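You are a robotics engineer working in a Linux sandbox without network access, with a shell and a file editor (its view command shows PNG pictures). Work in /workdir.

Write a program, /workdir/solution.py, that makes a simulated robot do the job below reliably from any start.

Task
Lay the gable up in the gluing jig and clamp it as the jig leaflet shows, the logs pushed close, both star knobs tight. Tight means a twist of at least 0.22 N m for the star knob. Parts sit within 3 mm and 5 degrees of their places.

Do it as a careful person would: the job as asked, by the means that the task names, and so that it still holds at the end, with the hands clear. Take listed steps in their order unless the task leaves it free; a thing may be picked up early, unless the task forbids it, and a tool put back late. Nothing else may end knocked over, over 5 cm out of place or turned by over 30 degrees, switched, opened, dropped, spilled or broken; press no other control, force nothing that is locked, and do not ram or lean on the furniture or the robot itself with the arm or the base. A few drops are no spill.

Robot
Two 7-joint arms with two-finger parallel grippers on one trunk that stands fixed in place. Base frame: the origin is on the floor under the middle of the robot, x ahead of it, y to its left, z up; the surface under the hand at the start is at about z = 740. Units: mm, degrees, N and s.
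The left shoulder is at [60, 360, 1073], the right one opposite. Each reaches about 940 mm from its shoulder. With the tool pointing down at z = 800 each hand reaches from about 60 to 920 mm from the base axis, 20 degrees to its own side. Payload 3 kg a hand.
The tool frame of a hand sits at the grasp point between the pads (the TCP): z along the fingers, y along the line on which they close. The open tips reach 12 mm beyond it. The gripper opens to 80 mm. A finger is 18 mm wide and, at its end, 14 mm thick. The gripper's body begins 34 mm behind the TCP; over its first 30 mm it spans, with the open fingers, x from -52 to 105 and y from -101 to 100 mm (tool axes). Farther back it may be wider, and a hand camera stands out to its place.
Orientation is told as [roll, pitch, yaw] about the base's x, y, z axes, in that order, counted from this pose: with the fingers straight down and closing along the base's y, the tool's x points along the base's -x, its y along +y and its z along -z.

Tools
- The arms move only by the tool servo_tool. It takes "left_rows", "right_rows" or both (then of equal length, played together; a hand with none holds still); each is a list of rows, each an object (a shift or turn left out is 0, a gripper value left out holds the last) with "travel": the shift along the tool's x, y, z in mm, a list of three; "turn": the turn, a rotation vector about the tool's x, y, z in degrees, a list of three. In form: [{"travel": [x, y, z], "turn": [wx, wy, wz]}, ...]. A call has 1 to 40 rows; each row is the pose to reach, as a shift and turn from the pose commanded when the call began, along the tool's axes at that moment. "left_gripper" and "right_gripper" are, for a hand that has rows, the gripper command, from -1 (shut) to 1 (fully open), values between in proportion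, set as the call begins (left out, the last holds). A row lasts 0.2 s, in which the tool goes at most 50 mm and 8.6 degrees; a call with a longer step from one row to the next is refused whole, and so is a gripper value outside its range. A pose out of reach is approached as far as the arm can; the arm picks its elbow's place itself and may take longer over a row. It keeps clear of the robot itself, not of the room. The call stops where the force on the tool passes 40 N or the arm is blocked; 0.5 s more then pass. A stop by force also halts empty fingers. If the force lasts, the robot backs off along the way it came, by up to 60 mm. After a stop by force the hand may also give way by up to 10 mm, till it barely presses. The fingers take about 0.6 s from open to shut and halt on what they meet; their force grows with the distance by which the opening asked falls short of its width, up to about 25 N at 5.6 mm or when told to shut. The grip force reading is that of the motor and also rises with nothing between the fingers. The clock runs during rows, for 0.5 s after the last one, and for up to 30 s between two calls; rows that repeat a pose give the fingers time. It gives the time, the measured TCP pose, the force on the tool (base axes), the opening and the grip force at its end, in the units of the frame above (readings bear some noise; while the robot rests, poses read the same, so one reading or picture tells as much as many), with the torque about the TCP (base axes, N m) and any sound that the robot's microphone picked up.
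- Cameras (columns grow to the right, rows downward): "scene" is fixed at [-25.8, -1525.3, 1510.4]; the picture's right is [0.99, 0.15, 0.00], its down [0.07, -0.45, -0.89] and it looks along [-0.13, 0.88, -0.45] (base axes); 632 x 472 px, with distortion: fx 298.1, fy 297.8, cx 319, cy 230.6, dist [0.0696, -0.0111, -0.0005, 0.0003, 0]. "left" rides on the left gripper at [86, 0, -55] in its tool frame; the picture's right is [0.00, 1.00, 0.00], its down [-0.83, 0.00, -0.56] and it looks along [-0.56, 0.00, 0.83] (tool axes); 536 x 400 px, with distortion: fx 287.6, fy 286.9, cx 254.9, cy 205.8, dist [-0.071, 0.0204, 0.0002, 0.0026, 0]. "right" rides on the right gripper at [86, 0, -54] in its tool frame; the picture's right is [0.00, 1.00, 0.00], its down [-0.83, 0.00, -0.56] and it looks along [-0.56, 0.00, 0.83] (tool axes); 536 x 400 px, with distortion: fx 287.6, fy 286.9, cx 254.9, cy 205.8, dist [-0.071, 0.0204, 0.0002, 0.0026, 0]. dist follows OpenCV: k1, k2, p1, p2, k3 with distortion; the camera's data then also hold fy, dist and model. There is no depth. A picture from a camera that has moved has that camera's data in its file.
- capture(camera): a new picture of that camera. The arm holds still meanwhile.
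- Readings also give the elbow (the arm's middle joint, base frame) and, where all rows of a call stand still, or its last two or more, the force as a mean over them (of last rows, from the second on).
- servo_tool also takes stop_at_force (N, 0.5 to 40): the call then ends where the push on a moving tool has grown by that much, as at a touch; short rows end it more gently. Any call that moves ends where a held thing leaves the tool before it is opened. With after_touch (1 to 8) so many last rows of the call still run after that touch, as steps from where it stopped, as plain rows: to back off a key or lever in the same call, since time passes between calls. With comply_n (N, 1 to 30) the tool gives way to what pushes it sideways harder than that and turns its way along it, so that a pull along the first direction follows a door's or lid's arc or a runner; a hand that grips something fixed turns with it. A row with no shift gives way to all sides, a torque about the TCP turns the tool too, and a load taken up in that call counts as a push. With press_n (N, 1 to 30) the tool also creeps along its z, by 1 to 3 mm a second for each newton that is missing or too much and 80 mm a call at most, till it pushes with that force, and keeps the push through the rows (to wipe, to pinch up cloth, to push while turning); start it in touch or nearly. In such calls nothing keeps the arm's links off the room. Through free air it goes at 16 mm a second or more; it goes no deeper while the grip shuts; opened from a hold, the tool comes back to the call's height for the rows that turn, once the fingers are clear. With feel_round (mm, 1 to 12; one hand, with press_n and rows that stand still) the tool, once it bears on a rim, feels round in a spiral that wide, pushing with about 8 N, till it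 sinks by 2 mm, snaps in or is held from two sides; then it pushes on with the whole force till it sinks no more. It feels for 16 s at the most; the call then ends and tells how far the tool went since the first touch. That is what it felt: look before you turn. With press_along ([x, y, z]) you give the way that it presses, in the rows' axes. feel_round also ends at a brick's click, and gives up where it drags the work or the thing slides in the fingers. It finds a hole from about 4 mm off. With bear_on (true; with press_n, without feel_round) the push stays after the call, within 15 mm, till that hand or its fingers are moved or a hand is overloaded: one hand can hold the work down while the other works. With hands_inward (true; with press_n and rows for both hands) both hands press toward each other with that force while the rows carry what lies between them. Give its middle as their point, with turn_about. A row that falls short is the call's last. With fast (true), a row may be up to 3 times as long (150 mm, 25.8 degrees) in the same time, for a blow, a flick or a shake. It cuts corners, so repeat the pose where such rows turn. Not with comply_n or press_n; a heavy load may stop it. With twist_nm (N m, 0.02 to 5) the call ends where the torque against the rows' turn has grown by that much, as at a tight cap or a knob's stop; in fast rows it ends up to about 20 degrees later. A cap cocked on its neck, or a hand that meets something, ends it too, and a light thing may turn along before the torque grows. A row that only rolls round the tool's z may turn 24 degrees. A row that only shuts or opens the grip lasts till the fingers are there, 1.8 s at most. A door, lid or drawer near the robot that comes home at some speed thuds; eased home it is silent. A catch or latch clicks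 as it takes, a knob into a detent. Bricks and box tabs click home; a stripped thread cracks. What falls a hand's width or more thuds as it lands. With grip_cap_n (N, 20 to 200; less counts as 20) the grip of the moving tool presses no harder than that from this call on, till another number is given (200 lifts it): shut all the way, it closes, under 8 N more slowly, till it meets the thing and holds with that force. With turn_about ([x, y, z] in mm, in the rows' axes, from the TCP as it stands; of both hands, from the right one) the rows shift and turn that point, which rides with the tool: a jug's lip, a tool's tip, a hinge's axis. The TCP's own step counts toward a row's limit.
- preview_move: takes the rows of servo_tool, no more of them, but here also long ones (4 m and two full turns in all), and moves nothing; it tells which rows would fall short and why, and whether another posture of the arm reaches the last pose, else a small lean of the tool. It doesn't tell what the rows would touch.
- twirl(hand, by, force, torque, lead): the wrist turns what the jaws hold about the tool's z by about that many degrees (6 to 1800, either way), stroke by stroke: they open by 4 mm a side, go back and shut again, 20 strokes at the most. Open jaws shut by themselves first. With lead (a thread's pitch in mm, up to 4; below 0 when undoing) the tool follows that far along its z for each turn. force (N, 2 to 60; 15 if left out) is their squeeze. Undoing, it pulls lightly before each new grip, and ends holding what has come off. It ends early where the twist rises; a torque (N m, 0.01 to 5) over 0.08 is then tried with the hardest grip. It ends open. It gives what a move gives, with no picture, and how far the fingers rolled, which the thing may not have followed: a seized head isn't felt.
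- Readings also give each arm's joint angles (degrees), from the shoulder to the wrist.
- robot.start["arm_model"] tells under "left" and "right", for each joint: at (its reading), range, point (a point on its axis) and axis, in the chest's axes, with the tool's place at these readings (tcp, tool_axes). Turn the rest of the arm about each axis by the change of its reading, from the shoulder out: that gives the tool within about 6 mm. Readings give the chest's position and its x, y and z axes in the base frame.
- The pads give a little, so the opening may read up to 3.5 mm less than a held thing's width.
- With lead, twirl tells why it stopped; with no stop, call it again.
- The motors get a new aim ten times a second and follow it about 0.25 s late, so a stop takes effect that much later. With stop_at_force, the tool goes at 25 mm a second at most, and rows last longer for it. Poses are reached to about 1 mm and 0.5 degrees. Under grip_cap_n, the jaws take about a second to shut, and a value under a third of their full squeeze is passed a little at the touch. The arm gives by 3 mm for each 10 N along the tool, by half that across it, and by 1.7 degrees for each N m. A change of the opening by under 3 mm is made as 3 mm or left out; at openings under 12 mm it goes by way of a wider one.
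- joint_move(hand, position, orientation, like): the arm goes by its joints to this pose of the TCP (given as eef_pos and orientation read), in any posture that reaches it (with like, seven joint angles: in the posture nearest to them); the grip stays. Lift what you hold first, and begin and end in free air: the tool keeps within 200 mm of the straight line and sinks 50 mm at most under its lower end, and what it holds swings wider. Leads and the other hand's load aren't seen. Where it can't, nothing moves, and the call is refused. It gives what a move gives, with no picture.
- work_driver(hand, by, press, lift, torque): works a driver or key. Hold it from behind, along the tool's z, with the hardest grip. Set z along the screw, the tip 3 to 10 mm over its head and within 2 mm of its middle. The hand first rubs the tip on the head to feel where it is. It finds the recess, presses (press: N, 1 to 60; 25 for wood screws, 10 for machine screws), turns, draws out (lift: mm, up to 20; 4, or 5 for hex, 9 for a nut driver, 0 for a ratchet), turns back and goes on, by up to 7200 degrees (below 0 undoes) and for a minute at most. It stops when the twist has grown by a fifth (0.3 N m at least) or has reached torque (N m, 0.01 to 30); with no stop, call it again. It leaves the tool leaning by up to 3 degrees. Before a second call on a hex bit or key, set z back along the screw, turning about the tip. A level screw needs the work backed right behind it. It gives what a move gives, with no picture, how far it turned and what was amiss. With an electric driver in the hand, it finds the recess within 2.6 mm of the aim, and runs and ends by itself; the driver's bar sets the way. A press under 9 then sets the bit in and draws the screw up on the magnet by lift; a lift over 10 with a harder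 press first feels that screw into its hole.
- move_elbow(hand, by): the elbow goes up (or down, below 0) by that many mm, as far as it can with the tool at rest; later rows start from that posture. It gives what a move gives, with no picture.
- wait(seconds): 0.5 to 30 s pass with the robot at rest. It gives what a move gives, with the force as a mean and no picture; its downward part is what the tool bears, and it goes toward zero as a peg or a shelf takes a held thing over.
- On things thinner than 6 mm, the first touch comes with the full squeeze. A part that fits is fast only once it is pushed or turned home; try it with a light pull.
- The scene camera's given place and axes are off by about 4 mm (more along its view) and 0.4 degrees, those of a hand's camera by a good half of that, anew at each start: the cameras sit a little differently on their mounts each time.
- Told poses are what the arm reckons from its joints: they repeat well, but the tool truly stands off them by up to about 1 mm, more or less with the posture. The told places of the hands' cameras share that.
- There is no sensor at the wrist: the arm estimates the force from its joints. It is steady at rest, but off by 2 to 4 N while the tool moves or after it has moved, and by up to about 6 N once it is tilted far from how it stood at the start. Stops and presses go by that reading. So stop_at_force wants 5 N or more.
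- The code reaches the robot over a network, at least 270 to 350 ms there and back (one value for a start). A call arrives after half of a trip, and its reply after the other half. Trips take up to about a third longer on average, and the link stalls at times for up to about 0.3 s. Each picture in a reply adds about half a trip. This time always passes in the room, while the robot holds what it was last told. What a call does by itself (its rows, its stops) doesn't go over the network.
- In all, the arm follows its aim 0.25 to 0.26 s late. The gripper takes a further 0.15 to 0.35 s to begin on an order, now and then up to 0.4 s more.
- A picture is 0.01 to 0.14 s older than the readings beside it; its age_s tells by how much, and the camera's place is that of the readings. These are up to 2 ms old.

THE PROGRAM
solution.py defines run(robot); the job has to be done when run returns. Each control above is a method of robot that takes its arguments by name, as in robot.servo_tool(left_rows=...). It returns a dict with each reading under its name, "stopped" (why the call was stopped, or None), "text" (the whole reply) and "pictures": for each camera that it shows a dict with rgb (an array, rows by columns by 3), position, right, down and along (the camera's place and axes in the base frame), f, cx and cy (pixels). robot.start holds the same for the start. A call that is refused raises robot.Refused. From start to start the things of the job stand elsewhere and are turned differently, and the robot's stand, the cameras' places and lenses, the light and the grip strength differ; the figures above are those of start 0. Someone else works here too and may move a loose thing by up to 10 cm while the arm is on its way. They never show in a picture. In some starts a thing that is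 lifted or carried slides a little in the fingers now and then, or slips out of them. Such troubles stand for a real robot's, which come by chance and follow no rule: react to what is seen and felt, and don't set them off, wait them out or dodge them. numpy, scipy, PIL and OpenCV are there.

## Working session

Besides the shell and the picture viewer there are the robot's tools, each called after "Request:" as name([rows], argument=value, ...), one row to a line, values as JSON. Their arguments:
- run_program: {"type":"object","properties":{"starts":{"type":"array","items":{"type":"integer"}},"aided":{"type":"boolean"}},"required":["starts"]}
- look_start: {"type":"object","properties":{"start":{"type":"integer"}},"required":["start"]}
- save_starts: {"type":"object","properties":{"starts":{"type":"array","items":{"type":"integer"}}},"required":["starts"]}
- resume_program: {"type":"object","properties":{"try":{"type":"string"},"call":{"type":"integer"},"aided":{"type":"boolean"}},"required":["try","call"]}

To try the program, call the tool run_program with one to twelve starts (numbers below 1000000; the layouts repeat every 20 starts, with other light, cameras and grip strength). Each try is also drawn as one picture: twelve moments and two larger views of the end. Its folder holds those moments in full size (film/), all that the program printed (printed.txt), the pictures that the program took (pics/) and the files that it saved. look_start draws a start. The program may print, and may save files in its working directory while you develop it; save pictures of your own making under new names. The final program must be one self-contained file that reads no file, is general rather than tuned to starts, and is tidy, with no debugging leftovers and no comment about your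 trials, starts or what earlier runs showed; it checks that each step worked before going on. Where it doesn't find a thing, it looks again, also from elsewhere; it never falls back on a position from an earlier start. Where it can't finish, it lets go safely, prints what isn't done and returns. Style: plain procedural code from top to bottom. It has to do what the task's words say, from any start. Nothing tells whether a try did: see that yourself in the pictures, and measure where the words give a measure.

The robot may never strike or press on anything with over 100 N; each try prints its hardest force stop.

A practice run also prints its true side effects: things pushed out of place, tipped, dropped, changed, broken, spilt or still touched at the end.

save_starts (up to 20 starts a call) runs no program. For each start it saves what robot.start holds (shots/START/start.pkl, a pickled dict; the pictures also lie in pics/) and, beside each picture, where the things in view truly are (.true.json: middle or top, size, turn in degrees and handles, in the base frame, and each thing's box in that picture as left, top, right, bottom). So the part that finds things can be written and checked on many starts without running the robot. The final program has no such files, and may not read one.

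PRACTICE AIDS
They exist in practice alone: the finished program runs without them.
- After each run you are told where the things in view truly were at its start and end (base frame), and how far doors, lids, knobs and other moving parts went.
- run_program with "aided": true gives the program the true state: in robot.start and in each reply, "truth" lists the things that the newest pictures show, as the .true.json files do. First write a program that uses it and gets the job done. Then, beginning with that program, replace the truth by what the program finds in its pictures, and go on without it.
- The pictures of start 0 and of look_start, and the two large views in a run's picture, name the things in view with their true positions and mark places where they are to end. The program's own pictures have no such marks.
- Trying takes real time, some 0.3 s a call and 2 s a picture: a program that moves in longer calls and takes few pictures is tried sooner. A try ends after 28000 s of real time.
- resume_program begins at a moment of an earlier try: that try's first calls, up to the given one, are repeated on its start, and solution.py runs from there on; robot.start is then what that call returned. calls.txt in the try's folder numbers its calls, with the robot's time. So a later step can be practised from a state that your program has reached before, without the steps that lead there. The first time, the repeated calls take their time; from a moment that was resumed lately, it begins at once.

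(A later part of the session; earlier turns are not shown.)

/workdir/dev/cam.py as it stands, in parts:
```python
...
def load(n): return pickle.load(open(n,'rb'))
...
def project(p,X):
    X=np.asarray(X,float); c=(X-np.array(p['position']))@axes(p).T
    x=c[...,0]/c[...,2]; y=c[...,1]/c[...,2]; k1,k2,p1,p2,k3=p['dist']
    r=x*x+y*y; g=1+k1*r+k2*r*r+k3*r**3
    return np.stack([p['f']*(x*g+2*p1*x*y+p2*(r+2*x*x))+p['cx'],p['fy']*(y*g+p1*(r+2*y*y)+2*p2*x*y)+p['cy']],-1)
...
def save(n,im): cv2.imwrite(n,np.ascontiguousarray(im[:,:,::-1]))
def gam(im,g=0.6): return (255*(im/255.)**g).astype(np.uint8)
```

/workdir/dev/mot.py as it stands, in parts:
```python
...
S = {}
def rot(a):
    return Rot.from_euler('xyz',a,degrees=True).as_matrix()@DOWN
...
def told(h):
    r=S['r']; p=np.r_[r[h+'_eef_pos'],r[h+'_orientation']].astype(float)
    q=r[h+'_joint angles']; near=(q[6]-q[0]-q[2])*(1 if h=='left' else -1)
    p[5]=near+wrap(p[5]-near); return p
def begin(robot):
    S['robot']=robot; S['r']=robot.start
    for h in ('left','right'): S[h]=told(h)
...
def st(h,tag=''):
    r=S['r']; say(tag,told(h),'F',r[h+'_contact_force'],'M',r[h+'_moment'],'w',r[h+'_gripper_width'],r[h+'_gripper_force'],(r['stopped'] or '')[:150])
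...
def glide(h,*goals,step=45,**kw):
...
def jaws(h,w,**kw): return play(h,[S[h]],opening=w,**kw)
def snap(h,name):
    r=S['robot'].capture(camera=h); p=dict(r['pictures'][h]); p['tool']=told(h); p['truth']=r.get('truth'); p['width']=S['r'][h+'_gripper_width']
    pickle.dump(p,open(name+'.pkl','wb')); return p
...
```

Request:
run_program(starts=[9], aided=true)

```text
start 9: the program ran to its end; ended at 647 s after 155 calls; force stops 1, the hardest at 40 N; side effects: none; picture: runs/006_start9/film.png
truly, at the start (base frame, mm): eaves mitered log middle [625.0, 371.0, 756.0], turned -90.0 degrees; lower mitered log middle [484.0, 417.0, 756.0], turned -61.0 degrees; upper mitered log middle [690.0, 363.0, 756.0], turned -90.0 degrees; peak mitered log middle [560.0, 379.0, 756.0], turned -90.0 degrees; heel spacer middle [722.0, -287.0, 756.0], turned -45.0 degrees; clamping bar middle [480.0, -214.0, 755.0], turned -94.0 degrees; thick washer middle [615.0, -153.0, 758.0], turned -94.0 degrees; heel spacer middle [518.0, -381.0, 756.0], turned 20.0 degrees; clamping bar middle [532.0, -198.0, 755.0], turned -104.0 degrees; thick washer middle [610.0, -223.0, 758.0], turned -94.0 degrees; star knob middle [603.0, -368.0, 759.0], turned 168.0 degrees; star knob middle [682.0, -382.0, 759.0], turned -128.0 degrees; gable stock board middle [600.0, 375.0, 744.0], turned -90.0 degrees; gluing jig middle [620.0, 70.0, 771.0], turned -90.0 degrees; clamp board middle [589.0, -241.0, 751.0], turned -94.0 degrees; jig leaflet middle [875.0, 108.0, 873.0], turned -89.0 degrees
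truly, at the end (base frame, mm): eaves mitered log middle [559.0, 69.0, 768.0], turned -91.0 degrees; lower mitered log middle [579.0, 69.0, 768.0], turned -91.0 degrees; upper mitered log middle [598.0, 69.0, 768.0], turned -91.0 degrees; peak mitered log middle [618.0, 69.0, 768.0], turned -91.0 degrees; heel spacer middle [695.0, 103.0, 768.0], turned -46.0 degrees; clamping bar middle [627.0, 104.0, 781.0], turned -1.0 degrees; thick washer middle [653.0, 103.0, 789.0], turned -95.0 degrees; heel spacer middle [694.0, 33.0, 768.0], turned 17.0 degrees; clamping bar middle [478.0, -230.0, 755.0], turned -100.0 degrees; thick washer middle [653.0, 33.0, 768.0], turned -91.0 degrees; star knob middle [653.0, 103.0, 801.0], turned 70.0 degrees; star knob middle [653.0, 33.0, 801.0], turned -30.0 degrees; gluing jig middle [619.0, 69.0, 771.0], turned -91.0 degrees; jig leaflet middle [875.0, 108.0, 873.0], turned -89.0 degrees; gable stock board middle [600.0, 375.0, 744.0], turned -90.0 degrees; clamp board middle [588.0, -241.0, 751.0], turned -94.0 degrees
as t
279 knob [([654.0, 105.0, 812.0], -91.0, 0), ([681.0, -382.0, 759.0], -128.0, 0)]
345 twirl [653.6, 104.3, 815.4, -0.2, 0.0, -70.6] F [-0.9, 0.3, -0.6] M [0.05, -0.12, 0.01] w 55.0 0.0 
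['stops so far: 1, the hardest at 40 N', 'fingers rolled: 1060.0', 'strokes: 7']
345 knob [([654.0, 104.0, 805.0], -71.0, 0), ([681.0, -382.0, 759.0], -128.0, 0)]
408 twirl [654.1, 104.0, 811.5, -0.4, 0.0, -70.8] F [-0.2, -1.2, 1.8] M [0.14, 0.0, 0.07] w 55.0 0.0 
['stops so far: 1, the hardest at 40 N', 'fingers rolled: 900.0', 'strokes: 6']
408 knob [([654.0, 104.0, 802.0], 108.0, 0), ([681.0, -382.0, 759.0], -128.0, 0)]
456 twirl [653.7, 103.7, 809.9, 0.3, 0.2, 116.0] F [-0.4, -0.2, 0.8] M [0.04, 0.01, -0.02] w 55.0 0.0 the twist at the wrist rose to the torque asked for
['stops so far: 1, the hardest at 40 N', 'fingers rolled: 389.0', 'strokes: 5', 'stopped: the twist at the wrist rose to the torque asked for']
456 knob [([654.0, 104.0, 801.0], 71.0, 0), ([681.0, -382.0, 759.0], -128.0, 0)]
466 shut [681.5, -382.1, 767.1, 0.2, 0.0, -7.9] F [0.7, -0.5, 0.4] M [-0.01, 0.05, 0.06] w 35.9 25.0 
472 over [653.2, 34.9, 825.0, 0.2, 0.3, 90.1] F [0.2, 0.4, -0.2] M [-0.09, -0.05, 0.01] w 35.9 24.5 
472 knob [([654.0, 104.0, 801.0], 71.0, 0), ([654.0, 34.0, 818.0], -30.0, 0)]
476 down [653.2, 35.1, 815.7, 0.2, 0.2, 89.9] F [0.2, -0.2, 0.1] M [-0.07, 0.02, 0.06] w 35.9 24.7 stopped in row 9 (right hand): the force on the tool changed by as much as was asked; the commanded pose now lies on the row's line, as far along as t
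476 knob [([654.0, 104.0, 801.0], 71.0, 0), ([654.0, 34.0, 808.0], -30.0, 0)]
541 twirl [653.1, 33.6, 812.9, 0.7, 0.4, -80.8] F [1.1, -0.7, 1.4] M [0.03, 0.1, 0.06] w 55.0 0.0 
['stops so far: 1, the hardest at 40 N', 'fingers rolled: 1070.0', 'strokes: 7']
541 knob [([654.0, 104.0, 801.0], 70.0, 0), ([653.0, 34.0, 805.0], -20.0, 0)]
606 twirl [652.3, 33.4, 811.2, -0.3, 0.1, -81.9] F [-0.5, 0.0, -0.5] M [0.05, -0.1, 0.03] w 55.0 0.0 
['stops so far: 1, the hardest at 40 N', 'fingers rolled: 900.0', 'strokes: 6']
606 knob [([653.0, 103.0, 801.0], 70.0, 0), ([652.0, 33.0, 801.0], 161.0, 0)]
641 twirl [651.9, 32.7, 811.2, 0.0, -0.2, 74.3] F [-0.7, -0.5, 0.4] M [-0.04, -0.12, 0.07] w 55.0 0.1 the twist at the wrist rose to the torque asked for
['stops so far: 1, the hardest at 40 N', 'fingers rolled: 184.0', 'strokes: 4', 'stopped: the twist at the wrist rose to the torque asked for']
641 knob [([653.0, 103.0, 801.0], 70.0, 0), ([653.0, 33.0, 801.0], -30.0, 0)]
```

```bash
cd /workdir; cat $(ls -d runs/*|tail -1)/printed.txt | head -66 | cut -c1-220
```

```text
8 at [560.5, 379.3, 763.0, -0.1, 0.0, -89.8] F [-1.1, -0.8, 2.2] M [-0.05, -0.03, 0.04] w 40.2 0.0 
9 shut [560.5, 379.4, 763.3, 0.0, 0.0, -89.8] F [-0.9, -0.8, 2.4] M [-0.05, -0.03, 0.03] w 18.7 24.7 
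11 peak [([560.0, 379.0, 823.0], -90.0, 1)]
18 down [597.5, 69.7, 775.4, 0.1, 0.1, -90.2] F [0.0, 0.2, 2.8] M [0.03, 0.1, 0.07] w 18.7 24.9 stopped in row 7 (left hand): the force on the tool changed by as much as was asked; the commanded pose now lies on the row'
18 peak [([598.0, 69.0, 768.0], -90.0, 0)]
20 open [596.8, 69.8, 775.5, 0.1, 0.1, -90.2] F [0.4, -0.3, 2.0] M [0.03, 0.09, 0.07] w 27.7 0.1 
23 peak [([600.0, 69.0, 768.0], -90.0, 0)]
29 pushed [595.9, 70.0, 777.3, -0.3, 0.0, -89.6] F [-2.4, -0.3, 1.1] M [-0.15, -0.09, -0.04] w 0.0 19.3 stopped in row 20 (left hand): the force on the tool changed by as much as was asked; the commanded pose now lies on
31 log [([625.0, 371.0, 756.0], -90.0, 0), ([484.0, 417.0, 756.0], -61.0, 0), ([690.0, 363.0, 756.0], -90.0, 0), ([619.0, 70.0, 768.0], -90.0, 0)]
36 at [691.7, 362.3, 763.0, 0.3, 0.0, -90.3] F [-0.8, -2.4, -0.3] M [0.21, -0.16, -0.08] w 40.2 0.0 
37 shut [691.6, 362.5, 762.8, 0.3, 0.0, -90.3] F [-0.9, -2.1, -0.2] M [0.23, -0.18, -0.01] w 18.7 24.8 
39 upper [([691.0, 363.0, 823.0], -90.0, 0)]
46 down [578.2, 69.2, 774.7, 0.0, 0.0, -90.3] F [-2.0, -1.2, 1.0] M [0.14, -0.06, 0.02] w 18.7 24.8 stopped in row 7 (left hand): the force on the tool changed by as much as was asked; the commanded pose now lies on the 
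46 upper [([578.0, 70.0, 768.0], -90.0, 0)]
48 open [577.8, 69.5, 774.7, 0.0, 0.0, -90.0] F [-1.3, -1.2, 0.8] M [0.17, -0.01, 0.03] w 28.1 0.0 
51 upper [([578.0, 70.0, 768.0], -90.0, 0)]
57 pushed [576.2, 70.7, 777.0, 0.0, 0.0, -89.9] F [-1.9, -1.1, 1.4] M [0.13, 0.16, -0.05] w 0.0 19.0 stopped in row 21 (left hand): the force on the tool changed by as much as was asked; the commanded pose now lies on th
58 log [([625.0, 371.0, 756.0], -90.0, 0), ([484.0, 417.0, 756.0], -61.0, 0), ([599.0, 70.0, 768.0], -90.0, 0), ([619.0, 70.0, 768.0], -90.0, 0)]
64 at [484.0, 416.8, 762.4, 0.0, -0.2, -61.1] F [-0.3, -1.7, 1.9] M [0.1, 0.05, 0.1] w 40.2 0.1 
65 shut [483.6, 416.8, 762.1, 0.0, -0.2, -61.1] F [-0.2, -1.7, 1.9] M [0.13, 0.05, 0.08] w 18.7 24.4 
67 lower [([484.0, 417.0, 824.0], -61.0, 0)]
74 down [559.3, 69.5, 774.0, 0.0, 0.0, -89.9] F [2.4, -1.8, 3.8] M [0.0, 0.28, 0.03] w 18.7 25.5 
74 lower [([559.0, 70.0, 768.0], -90.0, 0)]
76 open [559.3, 69.4, 773.2, 0.0, 0.0, -89.9] F [0.1, 0.2, 5.5] M [0.06, 0.31, 0.07] w 28.1 0.6 
79 lower [([559.0, 70.0, 768.0], -90.0, 0)]
85 pushed [556.9, 70.2, 776.2, 0.0, 0.1, -89.9] F [-4.1, 0.2, 0.9] M [-0.02, -0.2, 0.02] w 0.0 19.7 stopped in row 20 (left hand): the force on the tool changed by as much as was asked; the commanded pose now lies on the
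87 log [([625.0, 371.0, 756.0], -90.0, 0), ([580.0, 70.0, 768.0], -90.0, 0), ([599.0, 70.0, 768.0], -90.0, 0), ([619.0, 70.0, 768.0], -90.0, 0)]
92 at [625.2, 370.4, 762.9, 0.0, 0.0, -90.1] F [-2.5, -0.9, 1.5] M [-0.02, -0.07, -0.02] w 40.2 0.0 
93 shut [625.1, 370.4, 762.9, 0.1, 0.0, -90.1] F [-2.4, -0.8, 1.3] M [-0.02, -0.07, -0.03] w 18.7 25.5 
95 eaves [([625.0, 372.0, 823.0], -90.0, 0)]
102 down [539.0, 69.9, 774.7, 0.1, 0.0, -90.0] F [-1.6, 1.2, 4.1] M [0.15, 0.15, 0.11] w 18.7 25.4 
102 eaves [([539.0, 70.0, 768.0], -90.0, 0)]
104 open [539.0, 69.8, 774.7, 0.1, 0.0, -90.1] F [-0.1, 0.1, -0.5] M [0.15, 0.17, 0.15] w 28.1 0.0 
108 eaves [([539.0, 70.0, 768.0], -90.0, 0)]
113 pushed [537.4, 70.1, 775.0, -0.4, -0.1, -90.1] F [-3.6, -2.1, 0.7] M [0.2, -0.15, 0.04] w 0.0 18.9 stopped in row 20 (left hand): the force on the tool changed by as much as was asked; the commanded pose now lies on 
116 log [([560.0, 70.0, 768.0], -90.0, 0), ([580.0, 70.0, 768.0], -90.0, 0), ([599.0, 70.0, 768.0], -90.0, 0), ([619.0, 70.0, 768.0], -90.0, 0)]
126 shut [721.7, -286.9, 763.2, 0.0, 0.0, -0.0] F [0.7, 0.0, 2.4] M [-0.12, 0.08, 0.01] w 24.6 24.8 
133 over [695.1, 104.9, 806.4, 0.0, 0.0, -0.0] F [0.1, -0.6, 1.2] M [0.02, 0.01, 0.01] w 24.6 25.1 
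133 spacer [([695.0, 105.0, 800.0], -45.0, 1), ([518.0, -381.0, 756.0], 20.0, 0)]
138 down [695.5, 104.8, 774.8, 0.0, 0.0, 0.0] F [0.0, -0.9, 5.3] M [0.03, 0.0, -0.05] w 24.6 24.8 
138 spacer [([696.0, 105.0, 768.0], -45.0, 1), ([518.0, -381.0, 756.0], 20.0, 0)]
149 shut [518.2, -381.4, 763.2, 0.1, 0.0, -0.0] F [-0.3, 0.5, 1.0] M [-0.03, -0.09, 0.0] w 25.0 25.1 
156 over [695.7, 34.9, 805.1, -0.1, -0.2, -0.0] F [1.3, -0.7, 1.9] M [-0.03, 0.13, 0.03] w 24.6 25.2 
156 spacer [([696.0, 105.0, 768.0], -45.0, 0), ([696.0, 35.0, 799.0], 17.0, 0)]
162 down [695.2, 35.0, 775.1, -0.1, -0.2, -0.0] F [0.2, -1.2, 3.4] M [-0.05, 0.01, 0.02] w 24.6 24.8 
162 spacer [([696.0, 105.0, 768.0], -45.0, 0), ([696.0, 35.0, 768.0], 17.0, 0)]
172 shut [479.7, -259.9, 772.0, -1.8, 0.0, 86.1] F [0.2, -0.7, 26.2] M [-0.02, -0.51, 0.08] w 21.1 25.0 
178 over [674.2, 104.5, 820.6, -0.1, -0.1, 180.1] F [-0.6, -1.7, 1.1] M [0.08, -0.09, 0.03] w 21.1 24.6 
178 bar [([629.0, 104.0, 806.0], 0.0, 1), ([531.0, -195.0, 755.0], -104.0, 0)]
183 down [673.8, 104.7, 797.3, 0.0, -0.1, 180.0] F [1.4, -1.1, 2.8] M [0.07, 0.07, 0.0] w 21.1 25.0 stopped in row 20 (right hand): the force on the tool changed by as much as was asked; the commanded pose now lies on th
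194 felt [673.2, 104.8, 793.8, 0.1, -0.2, 179.9] F [1.9, -0.1, 1.1] M [-0.13, 0.14, -0.11] w 21.1 25.1 stopped in row 3 (right hand): it sank and bears again, or is held from two sides; the commanded pose is now the meas
stopped in row 3 (right hand): it sank and bears again, or is held from two sides; the commanded pose is now the measured one
194 bar [([627.0, 105.0, 782.0], 0.0, 0), ([531.0, -195.0, 755.0], -104.0, 0)]
204 STOP [520.8, -243.9, 772.8, -0.1, 0.0, 76.2] F [-0.5, 0.3, 0.6] M [-0.11, 0.04, -0.1] w 40.2 0.0 stopped in row 5 (right hand): the force on the tool passed its limit at 40 N (the readings are from after the stop); t
206 shut [520.8, -243.8, 772.8, -0.2, 0.0, 76.2] F [-0.3, -0.1, 0.0] M [-0.11, 0.04, -0.08] w 0.0 20.2 
212 over [674.1, 35.3, 821.5, 0.1, -0.1, 179.7] F [-2.0, 0.1, 1.6] M [-0.06, -0.18, -0.07] w 0.0 19.4 
212 bar [([627.0, 105.0, 781.0], 0.0, 0), ([478.0, -230.0, 755.0], -100.0, 0)]
218 down [674.9, 35.0, 787.0, 0.0, 0.0, 180.1] F [-0.1, -1.1, 3.0] M [0.22, 0.0, 0.03] w 0.0 19.7 
218 bar [([627.0, 105.0, 781.0], 0.0, 0), ([478.0, -230.0, 755.0], -100.0, 0)]
231 shut [615.2, -153.0, 764.8, 0.1, -0.1, 0.1] F [1.2, -0.7, 0.9] M [0.16, 0.17, -0.01] w 23.0 25.3 
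236 over [653.7, 105.2, 815.5, 0.0, 0.0, 0.1] F [1.3, -1.2, 1.3] M [0.03, 0.24, 0.05] w 23.0 25.2 
236 washer [([653.0, 105.0, 809.0], -94.0, 0)]
240 down [654.1, 104.3, 799.2, -0.1, 0.0, -0.0] F [4.0, -1.5, 2.8] M [-0.06, 0.03, 0.04] w 23.0 25.6 
240 washer [([653.0, 104.0, 793.0], -94.0, 1)]
250 shut [609.2, -222.7, 765.1, -0.1, 0.0, 0.0] F [-0.2, -1.5, 1.6] M [0.09, -0.09, -0.01] w 23.0 24.5 
255 over [653.6, 35.0, 816.0, -0.1, 0.0, 0.0] F [0.3, -1.1, -0.2] M [0.13, 0.06, 0.0] w 23.0 25.0 
```

```bash
cd /workdir; python3 -c "
import sys; sys.path.insert(0,'dev')
from cam import *
L=lambda n: load(f'runs/006_start9/{n}.pkl')
R=lambda n: L(n)['rgb'][::-1,::-1][:260,70:490]
save('pics/a.png',gam(np.vstack([np.hstack([R(n) for n in row]) for row in (('peak_held','upper_down','eaves_prepush','eaves_pushed'),('spacer1_held','spacer-1_down','bar1_held','bar1_down'),('washer1_held','washer1_down','knob1_held','knob1_down'),('knob-1_held','knob-1_down','knob-1_tw2','end'))]),0.7))
"
```

```text
(no output)
```

View /workdir/pics/a.png

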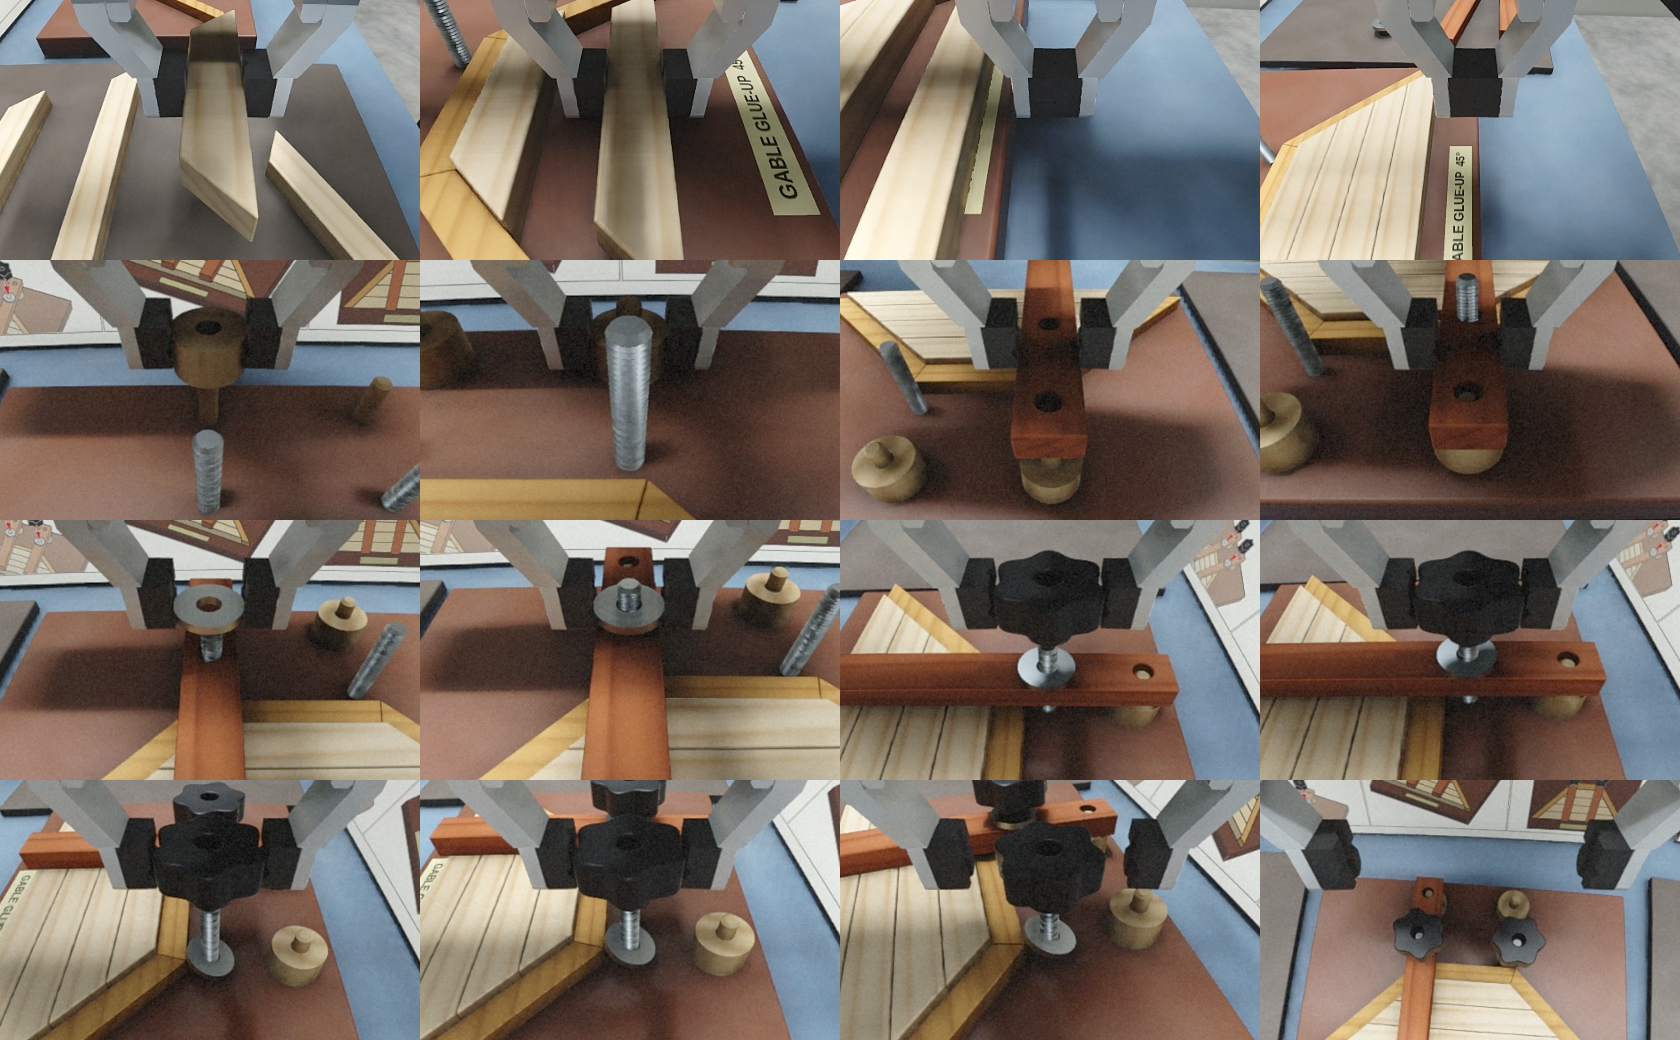

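```bash
cd /workdir; cat dev/mot.py > solution.py; cat >> solution.py <<'EOF'
def run(robot):
    begin(robot)
    glide('right',[560,-130,900,0,0,90])
    # left camera looks level toward -y
    glide('left',[560,160,1000,0,-56,-90],opening=80); st('left')
    glide('left',[560,70,975,0,-56,-90]); st('left')
    for yaw in (90,0):
        for w in (80,30):
            glide('right',[560,-130,900,0,0,yaw],opening=w); jaws('right',w)
            p=snap('left',f'h{yaw}_{w}'); pickle.dump(told('right'),open(f't{yaw}_{w}.pkl','wb'))
    glide('left',[560,250,1000,0,0,0]); glide('right',[400,-400,1000,0,0,0])
    for tag,p in (('jig',[560,20,850,0,0,-90]),('far',[660,-30,850,0,0,-90]),('board',[450,400,850,0,0,-90])):
        glide('left',p)
        for a in (-270,90):
            d=a+90
            rows=[{'turn':[0,0,-d*k/10]} for k in range(1,11)]
            r=robot.preview_move(left_rows=rows); print(tag,a,r['text'],list(r))
    glide('left',[560,20,850,0,0,-90]); glide('left',[560,20,850,0,0,-270]); st('left'); print(S['r']['left_joint angles'],S['r']['left_elbow'])
    glide('left',[560,20,850,0,0,-90]); st('left'); print(S['r']['left_joint angles'],S['r']['left_elbow'])
    glide('left',[560,20,850,0,0,90]); st('left'); print(S['r']['left_joint angles'],S['r']['left_elbow'])
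    glide('left',[560,20,850,0,0,-90]); st('left'); print(S['r']['left_joint angles'],S['r']['left_elbow'])
    glide('left',[500,330,850,0,0,-90]); st('left'); print(S['r']['left_joint angles'],S['r']['left_elbow'])
    glide('left',[500,330,850,0,0,-250]); st('left'); print(S['r']['left_joint angles'],S['r']['left_elbow'])
    glide('left',[500,330,850,0,0,130]); st('left'); print(S['r']['left_joint angles'],S['r']['left_elbow'])
    glide('left',[500,330,850,0,0,0]); st('left'); print(S['r']['left_joint angles'],S['r']['left_elbow'])
EOF
```

```text
(no output)
```

Request:
run_program(starts=[9], aided=true)

```text
start 9: the program ran to its end; ended at 93 s after 36 calls; force stops 0; side effects: none; picture: runs/007_start9/film.png
truly, at the start (base frame, mm): eaves mitered log middle [625.0, 371.0, 756.0], turned -90.0 degrees; lower mitered log middle [484.0, 417.0, 756.0], turned -61.0 degrees; upper mitered log middle [690.0, 363.0, 756.0], turned -90.0 degrees; peak mitered log middle [560.0, 379.0, 756.0], turned -90.0 degrees; heel spacer middle [722.0, -287.0, 756.0], turned -45.0 degrees; clamping bar middle [480.0, -214.0, 755.0], turned -94.0 degrees; thick washer middle [615.0, -153.0, 758.0], turned -94.0 degrees; heel spacer middle [518.0, -381.0, 756.0], turned 20.0 degrees; clamping bar middle [532.0, -198.0, 755.0], turned -104.0 degrees; thick washer middle [610.0, -223.0, 758.0], turned -94.0 degrees; star knob middle [603.0, -368.0, 759.0], turned 168.0 degrees; star knob middle [682.0, -382.0, 759.0], turned -128.0 degrees; gable stock board middle [600.0, 375.0, 744.0], turned -90.0 degrees; gluing jig middle [620.0, 70.0, 771.0], turned -90.0 degrees; clamp board middle [589.0, -241.0, 751.0], turned -94.0 degrees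; jig leaflet middle [875.0, 108.0, 873.0], turned -89.0 degrees
truly, at the end (base frame, mm): eaves mitered log middle [625.0, 371.0, 756.0], turned -90.0 degrees; lower mitered log middle [484.0, 417.0, 756.0], turned -61.0 degrees; upper mitered log middle [690.0, 363.0, 756.0], turned -90.0 degrees; peak mitered log middle [560.0, 379.0, 756.0], turned -90.0 degrees; heel spacer middle [722.0, -287.0, 756.0], turned -45.0 degrees; clamping bar middle [480.0, -214.0, 755.0], turned -94.0 degrees; thick washer middle [615.0, -153.0, 758.0], turned -94.0 degrees; heel spacer middle [518.0, -381.0, 756.0], turned 20.0 degrees; clamping bar middle [532.0, -198.0, 755.0], turned -104.0 degrees; thick washer middle [610.0, -223.0, 758.0], turned -94.0 degrees; star knob middle [603.0, -368.0, 759.0], turned 168.0 degrees; star knob middle [682.0, -382.0, 759.0], turned -128.0 degrees; gable stock board middle [600.0, 375.0, 744.0], turned -90.0 degrees; gluing jig middle [620.0, 70.0, 771.0], turned -90.0 degrees; clamp board middle [589.0, -241.0, 751.0], turned -94.0 degrees; jig leaflet middle [875.0, 108.0, 873.0], turned -89.0 degrees
7  [560.1, 159.8, 999.8, 0.0, -55.8, -90.1] F [-0.2, -1.9, 0.6] M [0.03, 0.16, 0.08] w 80.0 0.1 
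9  [559.9, 69.5, 975.2, 0.0, -55.7, -90.0] F [0.4, -0.9, 1.7] M [0.09, 0.34, 0.01] w 80.0 0.0 
jig -270 every row is in reach ['stopped', 'text', 'every row is in reach', 'truth', 'pictures']
jig 90 every row is in reach ['stopped', 'text', 'every row is in reach', 'truth', 'pictures']
far -270 every row is in reach ['stopped', 'text', 'every row is in reach', 'truth', 'pictures']
far 90 every row is in reach ['stopped', 'text', 'every row is in reach', 'truth', 'pictures']
board -270 left hand would fall short: row 10 (row 10: joint 7 at its end (1 is at the shoulder); short by 1.0 mm and 15.0 degrees; another posture of the arm reaches the last pose) ['stopped', 'text', 'left hand would fall short', 'truth', 'pictures']
board 90 every row is in reach ['stopped', 'text', 'every row is in reach', 'truth', 'pictures']
51  [560.0, 20.2, 849.9, -0.2, 0.1, -270.0] F [-0.5, -0.9, 1.0] M [0.14, 0.1, 0.04] w 80.0 0.1 
[-12.1, 40.5, 48.8, 112.9, -42.7, 46.2, -208.7] [314.0, 350.9, 1278.1]
56  [560.2, 19.4, 849.9, 0.1, -0.1, -90.0] F [-1.2, 0.1, 1.1] M [0.14, 0.07, -0.04] w 80.0 0.1 
[16.5, 29.2, 18.1, 115.0, -14.3, 37.8, -46.2] [265.8, 272.1, 1311.0]
62  [560.2, 20.3, 849.4, 0.0, 0.2, 89.9] F [-0.2, -0.9, 1.6] M [0.13, 0.02, 0.08] w 80.0 0.0 
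[50.6, 29.0, -16.7, 115.1, 13.5, 37.6, 115.0] [219.0, 203.0, 1310.8]
68  [561.0, 20.1, 850.5, 0.0, 0.3, -90.2] F [0.1, 0.7, -1.1] M [-0.1, 0.19, -0.05] w 80.0 0.1 
[17.9, 29.0, 16.6, 114.8, -13.4, 38.2, -47.1] [264.2, 269.1, 1310.9]
71  [499.2, 329.8, 849.5, 0.1, 0.0, -90.0] F [-1.6, -1.1, -0.4] M [0.26, -0.04, -0.05] w 80.0 0.0 
[-9.2, 7.7, 12.5, 148.9, -4.2, 23.5, -83.1] [183.0, 362.1, 1375.1]
76  [500.4, 329.6, 850.5, 0.0, 0.3, -250.0] F [-1.7, -1.7, 0.9] M [0.19, -0.05, -0.2] w 80.0 0.1 
[-75.1, 31.1, 72.1, 144.7, -53.3, 37.5, -209.0] [182.8, 519.1, 1330.0]
88  [500.1, 329.9, 849.9, -0.2, -0.1, 130.3] F [-1.8, 0.0, -0.4] M [0.04, -0.03, 0.0] w 80.0 0.1 
[56.5, 12.2, -49.0, 148.1, 21.3, 25.3, 119.1] [178.0, 295.1, 1371.0]
92  [500.0, 329.9, 849.8, 0.1, 0.1, -0.1] F [-2.5, 0.2, 0.3] M [-0.01, -0.21, -0.05] w 80.0 0.1 
[32.8, 8.6, -27.3, 148.5, 9.5, 24.2, -3.1] [180.9, 327.0, 1374.0]
```

```bash
cd /workdir; D=$(ls -d runs/*|tail -1); head -12 $D/printed.txt | cut -c1-400; python3 -c "
import sys; sys.path.insert(0,'dev')
from cam import *
ims=[]
for n in ('90_80','90_30','0_30'):
    p=load(f'$D/h{n}.pkl'); t=load(f'$D/t{n}.pkl')
    s=2.2; xs=np.arange(-125,125,1/s); zs=np.arange(190,-25,-1/s)
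    X=np.stack(np.broadcast_arrays(t[0]+xs[None,:],t[1],t[2]+zs[:,None]),-1); uv=project(p,X).astype(np.float32)
    im=gam(cv2.remap(np.ascontiguousarray(p['rgb']),uv[...,0],uv[...,1],cv2.INTER_CUBIC),0.6)
    for x in range(-120,121,20):
        c=int((x+125)*s); im[::5,c]=(0,255,255); cv2.putText(im,str(x),(c-10,12),0,0.35,(255,255,0),1)
    for z in range(-20,181,20):
        r=int((190-z)*s); im[r,::5]=(0,255,255); cv2.putText(im,str(z),(2,r),0,0.35,(255,255,0),1)
    ims.append(im); print(p['position'],t)
save('pics/a.png',np.hstack(ims))
"
```

```text
7  [560.1, 159.8, 999.8, 0.0, -55.8, -90.1] F [-0.2, -1.9, 0.6] M [0.03, 0.16, 0.08] w 80.0 0.1 
9  [559.9, 69.5, 975.2, 0.0, -55.7, -90.0] F [0.4, -0.9, 1.7] M [0.09, 0.34, 0.01] w 80.0 0.0 
jig -270 every row is in reach ['stopped', 'text', 'every row is in reach', 'truth', 'pictures']
jig 90 every row is in reach ['stopped', 'text', 'every row is in reach', 'truth', 'pictures']
far -270 every row is in reach ['stopped', 'text', 'every row is in reach', 'truth', 'pictures']
far 90 every row is in reach ['stopped', 'text', 'every row is in reach', 'truth', 'pictures']
board -270 left hand would fall short: row 10 (row 10: joint 7 at its end (1 is at the shoulder); short by 1.0 mm and 15.0 degrees; another posture of the arm reaches the last pose) ['stopped', 'text', 'left hand would fall short', 'truth', 'pictures']
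board 90 every row is in reach ['stopped', 'text', 'every row is in reach', 'truth', 'pictures']
51  [560.0, 20.2, 849.9, -0.2, 0.1, -270.0] F [-0.5, -0.9, 1.0] M [0.14, 0.1, 0.04] w 80.0 0.1 
[-12.1, 40.5, 48.8, 112.9, -42.7, 46.2, -208.7] [314.0, 350.9, 1278.1]
56  [560.2, 19.4, 849.9, 0.1, -0.1, -90.0] F [-1.2, 0.1, 1.1] M [0.14, 0.07, -0.04] w 80.0 0.1 
[16.5, 29.2, 18.1, 115.0, -14.3, 37.8, -46.2] [265.8, 272.1, 1311.0]
[560.  163.  935.8] [ 5.599e+02 -1.301e+02  8.996e+02  1.000e-01  1.000e-01  9.010e+01]
[560.1 163.  935.8] [ 5.598e+02 -1.302e+02  9.000e+02  1.000e-01  1.000e-01  9.010e+01]
[560.1 163.  935.8] [ 5.600e+02 -1.301e+02  9.001e+02  1.000e-01  0.000e+00 -2.000e-01]
```

View /workdir/pics/a.png

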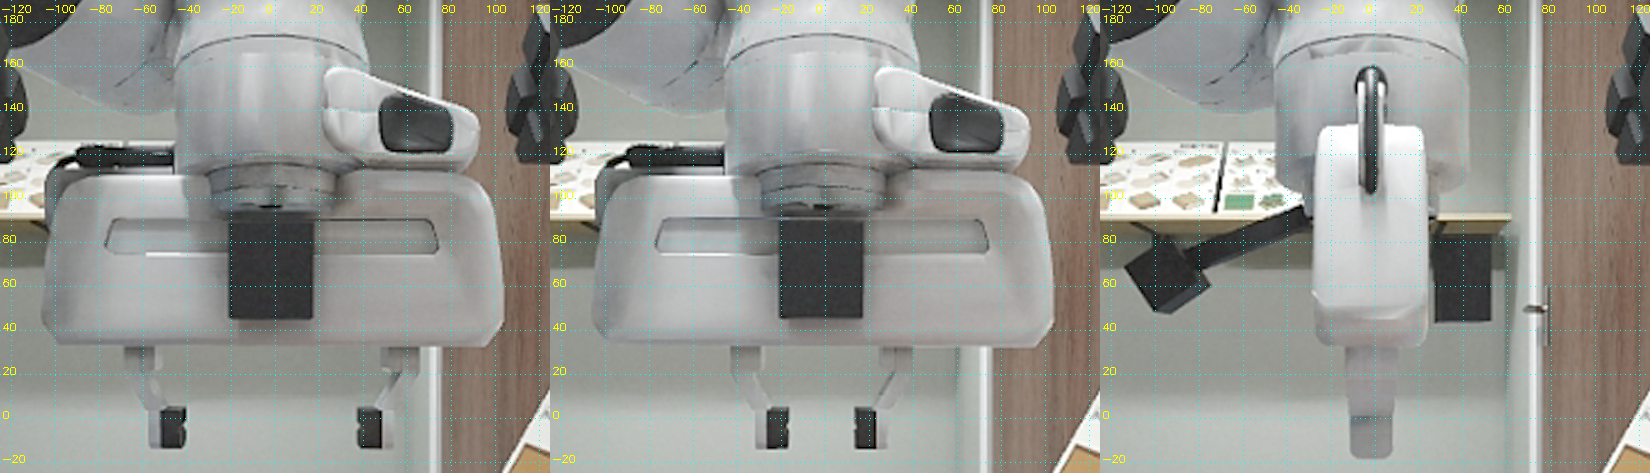

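```bash
cd /workdir
cat dev/mot.py > solution.py; cat >> solution.py <<'EOF'
def reach(h,p):
    z=rot(p[3:])[:,2]; v=np.array(p[:3])-207*z-[60,360 if h=='left' else -360,1073]; a=v@z
    return np.hypot(a,np.linalg.norm(v-a*z)-88)
def camat(c,pitch,yaw):
    return np.r_[np.array(c)-rot([0,pitch,yaw])@[86,0,-55],0,pitch,yaw]
def run(robot):
    begin(robot)
    T=[t for t in robot.start['truth'] if 'size' in t]
    jx,jy,_=[t for t in T if t['name']=='gluing jig'][0]['centre']
    glide('right',[400,-450,1050,0,0,0])
    for h,s in (('left',1),('right',-1)):
        if s>0:
            glide(h,[540,120,1060,0,15,0]); snap(h,'over')
        glide(h,[jx+10,jy,930,0,25,0]); snap(h,h+'_cal0')
        for k in range(3):
            glide(h,[jx,jy,870,0,0,-90*s*k]); snap(h,h+f'_cal{k+1}')
        glide(h,[jx,jy+s*100,930,0,0,0])
        for k,(dx,dy,pit) in enumerate(((-150,240,20),(0,240,10),(0,410,10),(-150,410,20))):
            glide(h,camat([jx+dx,jy+s*dy,1000],pit,0)); p=snap(h,h+f'_sur{k}')
            for t in p['truth']:
                if 'size' in t and not any(u['name']==t['name'] and np.abs(np.subtract(u['centre'],t['centre'])).max()<3 for u in T): T.append(t)
        parts=[t for t in T if (('log' in t['name']) if s>0 else t['name'].split()[-1] in ('spacer','bar','washer','knob'))]
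        for k,t in enumerate(parts):
            x,y,z=t['centre']; a=0; kind=t['name'].split()[-1]
            if kind=='log': a=(t['yaw']+180)%180-180
            if kind=='bar':
                x+=26*np.cos(np.radians(t['yaw'])); y+=26*np.sin(np.radians(t['yaw'])); a=t['yaw']%180
            if kind!='log':
                g=np.r_[x,y,z+95,0,0,a]; g[:3]+=rot(g[3:])@[-45,40*s,0]
                while reach(h,g)>705 or g[0]>jx+150: g[0]-=5
                glide(h,g,opening=80); snap(h,f'{h}_{k}_{kind}_A')
            g=np.r_[x,y,z+55,0,0,a]
            while reach(h,g)>705: g[4]-=3
            glide(h,g+[0,0,25,0,0,0],g,opening=45); snap(h,f'{h}_{k}_{kind}_B')
            glide(h,g+[0,0,40,0,0,0])
        glide(h,[400,450*s,1050,0,0,0])
    pickle.dump(T,open('truth.pkl','wb'))
EOF
```

```text
(no output)
```

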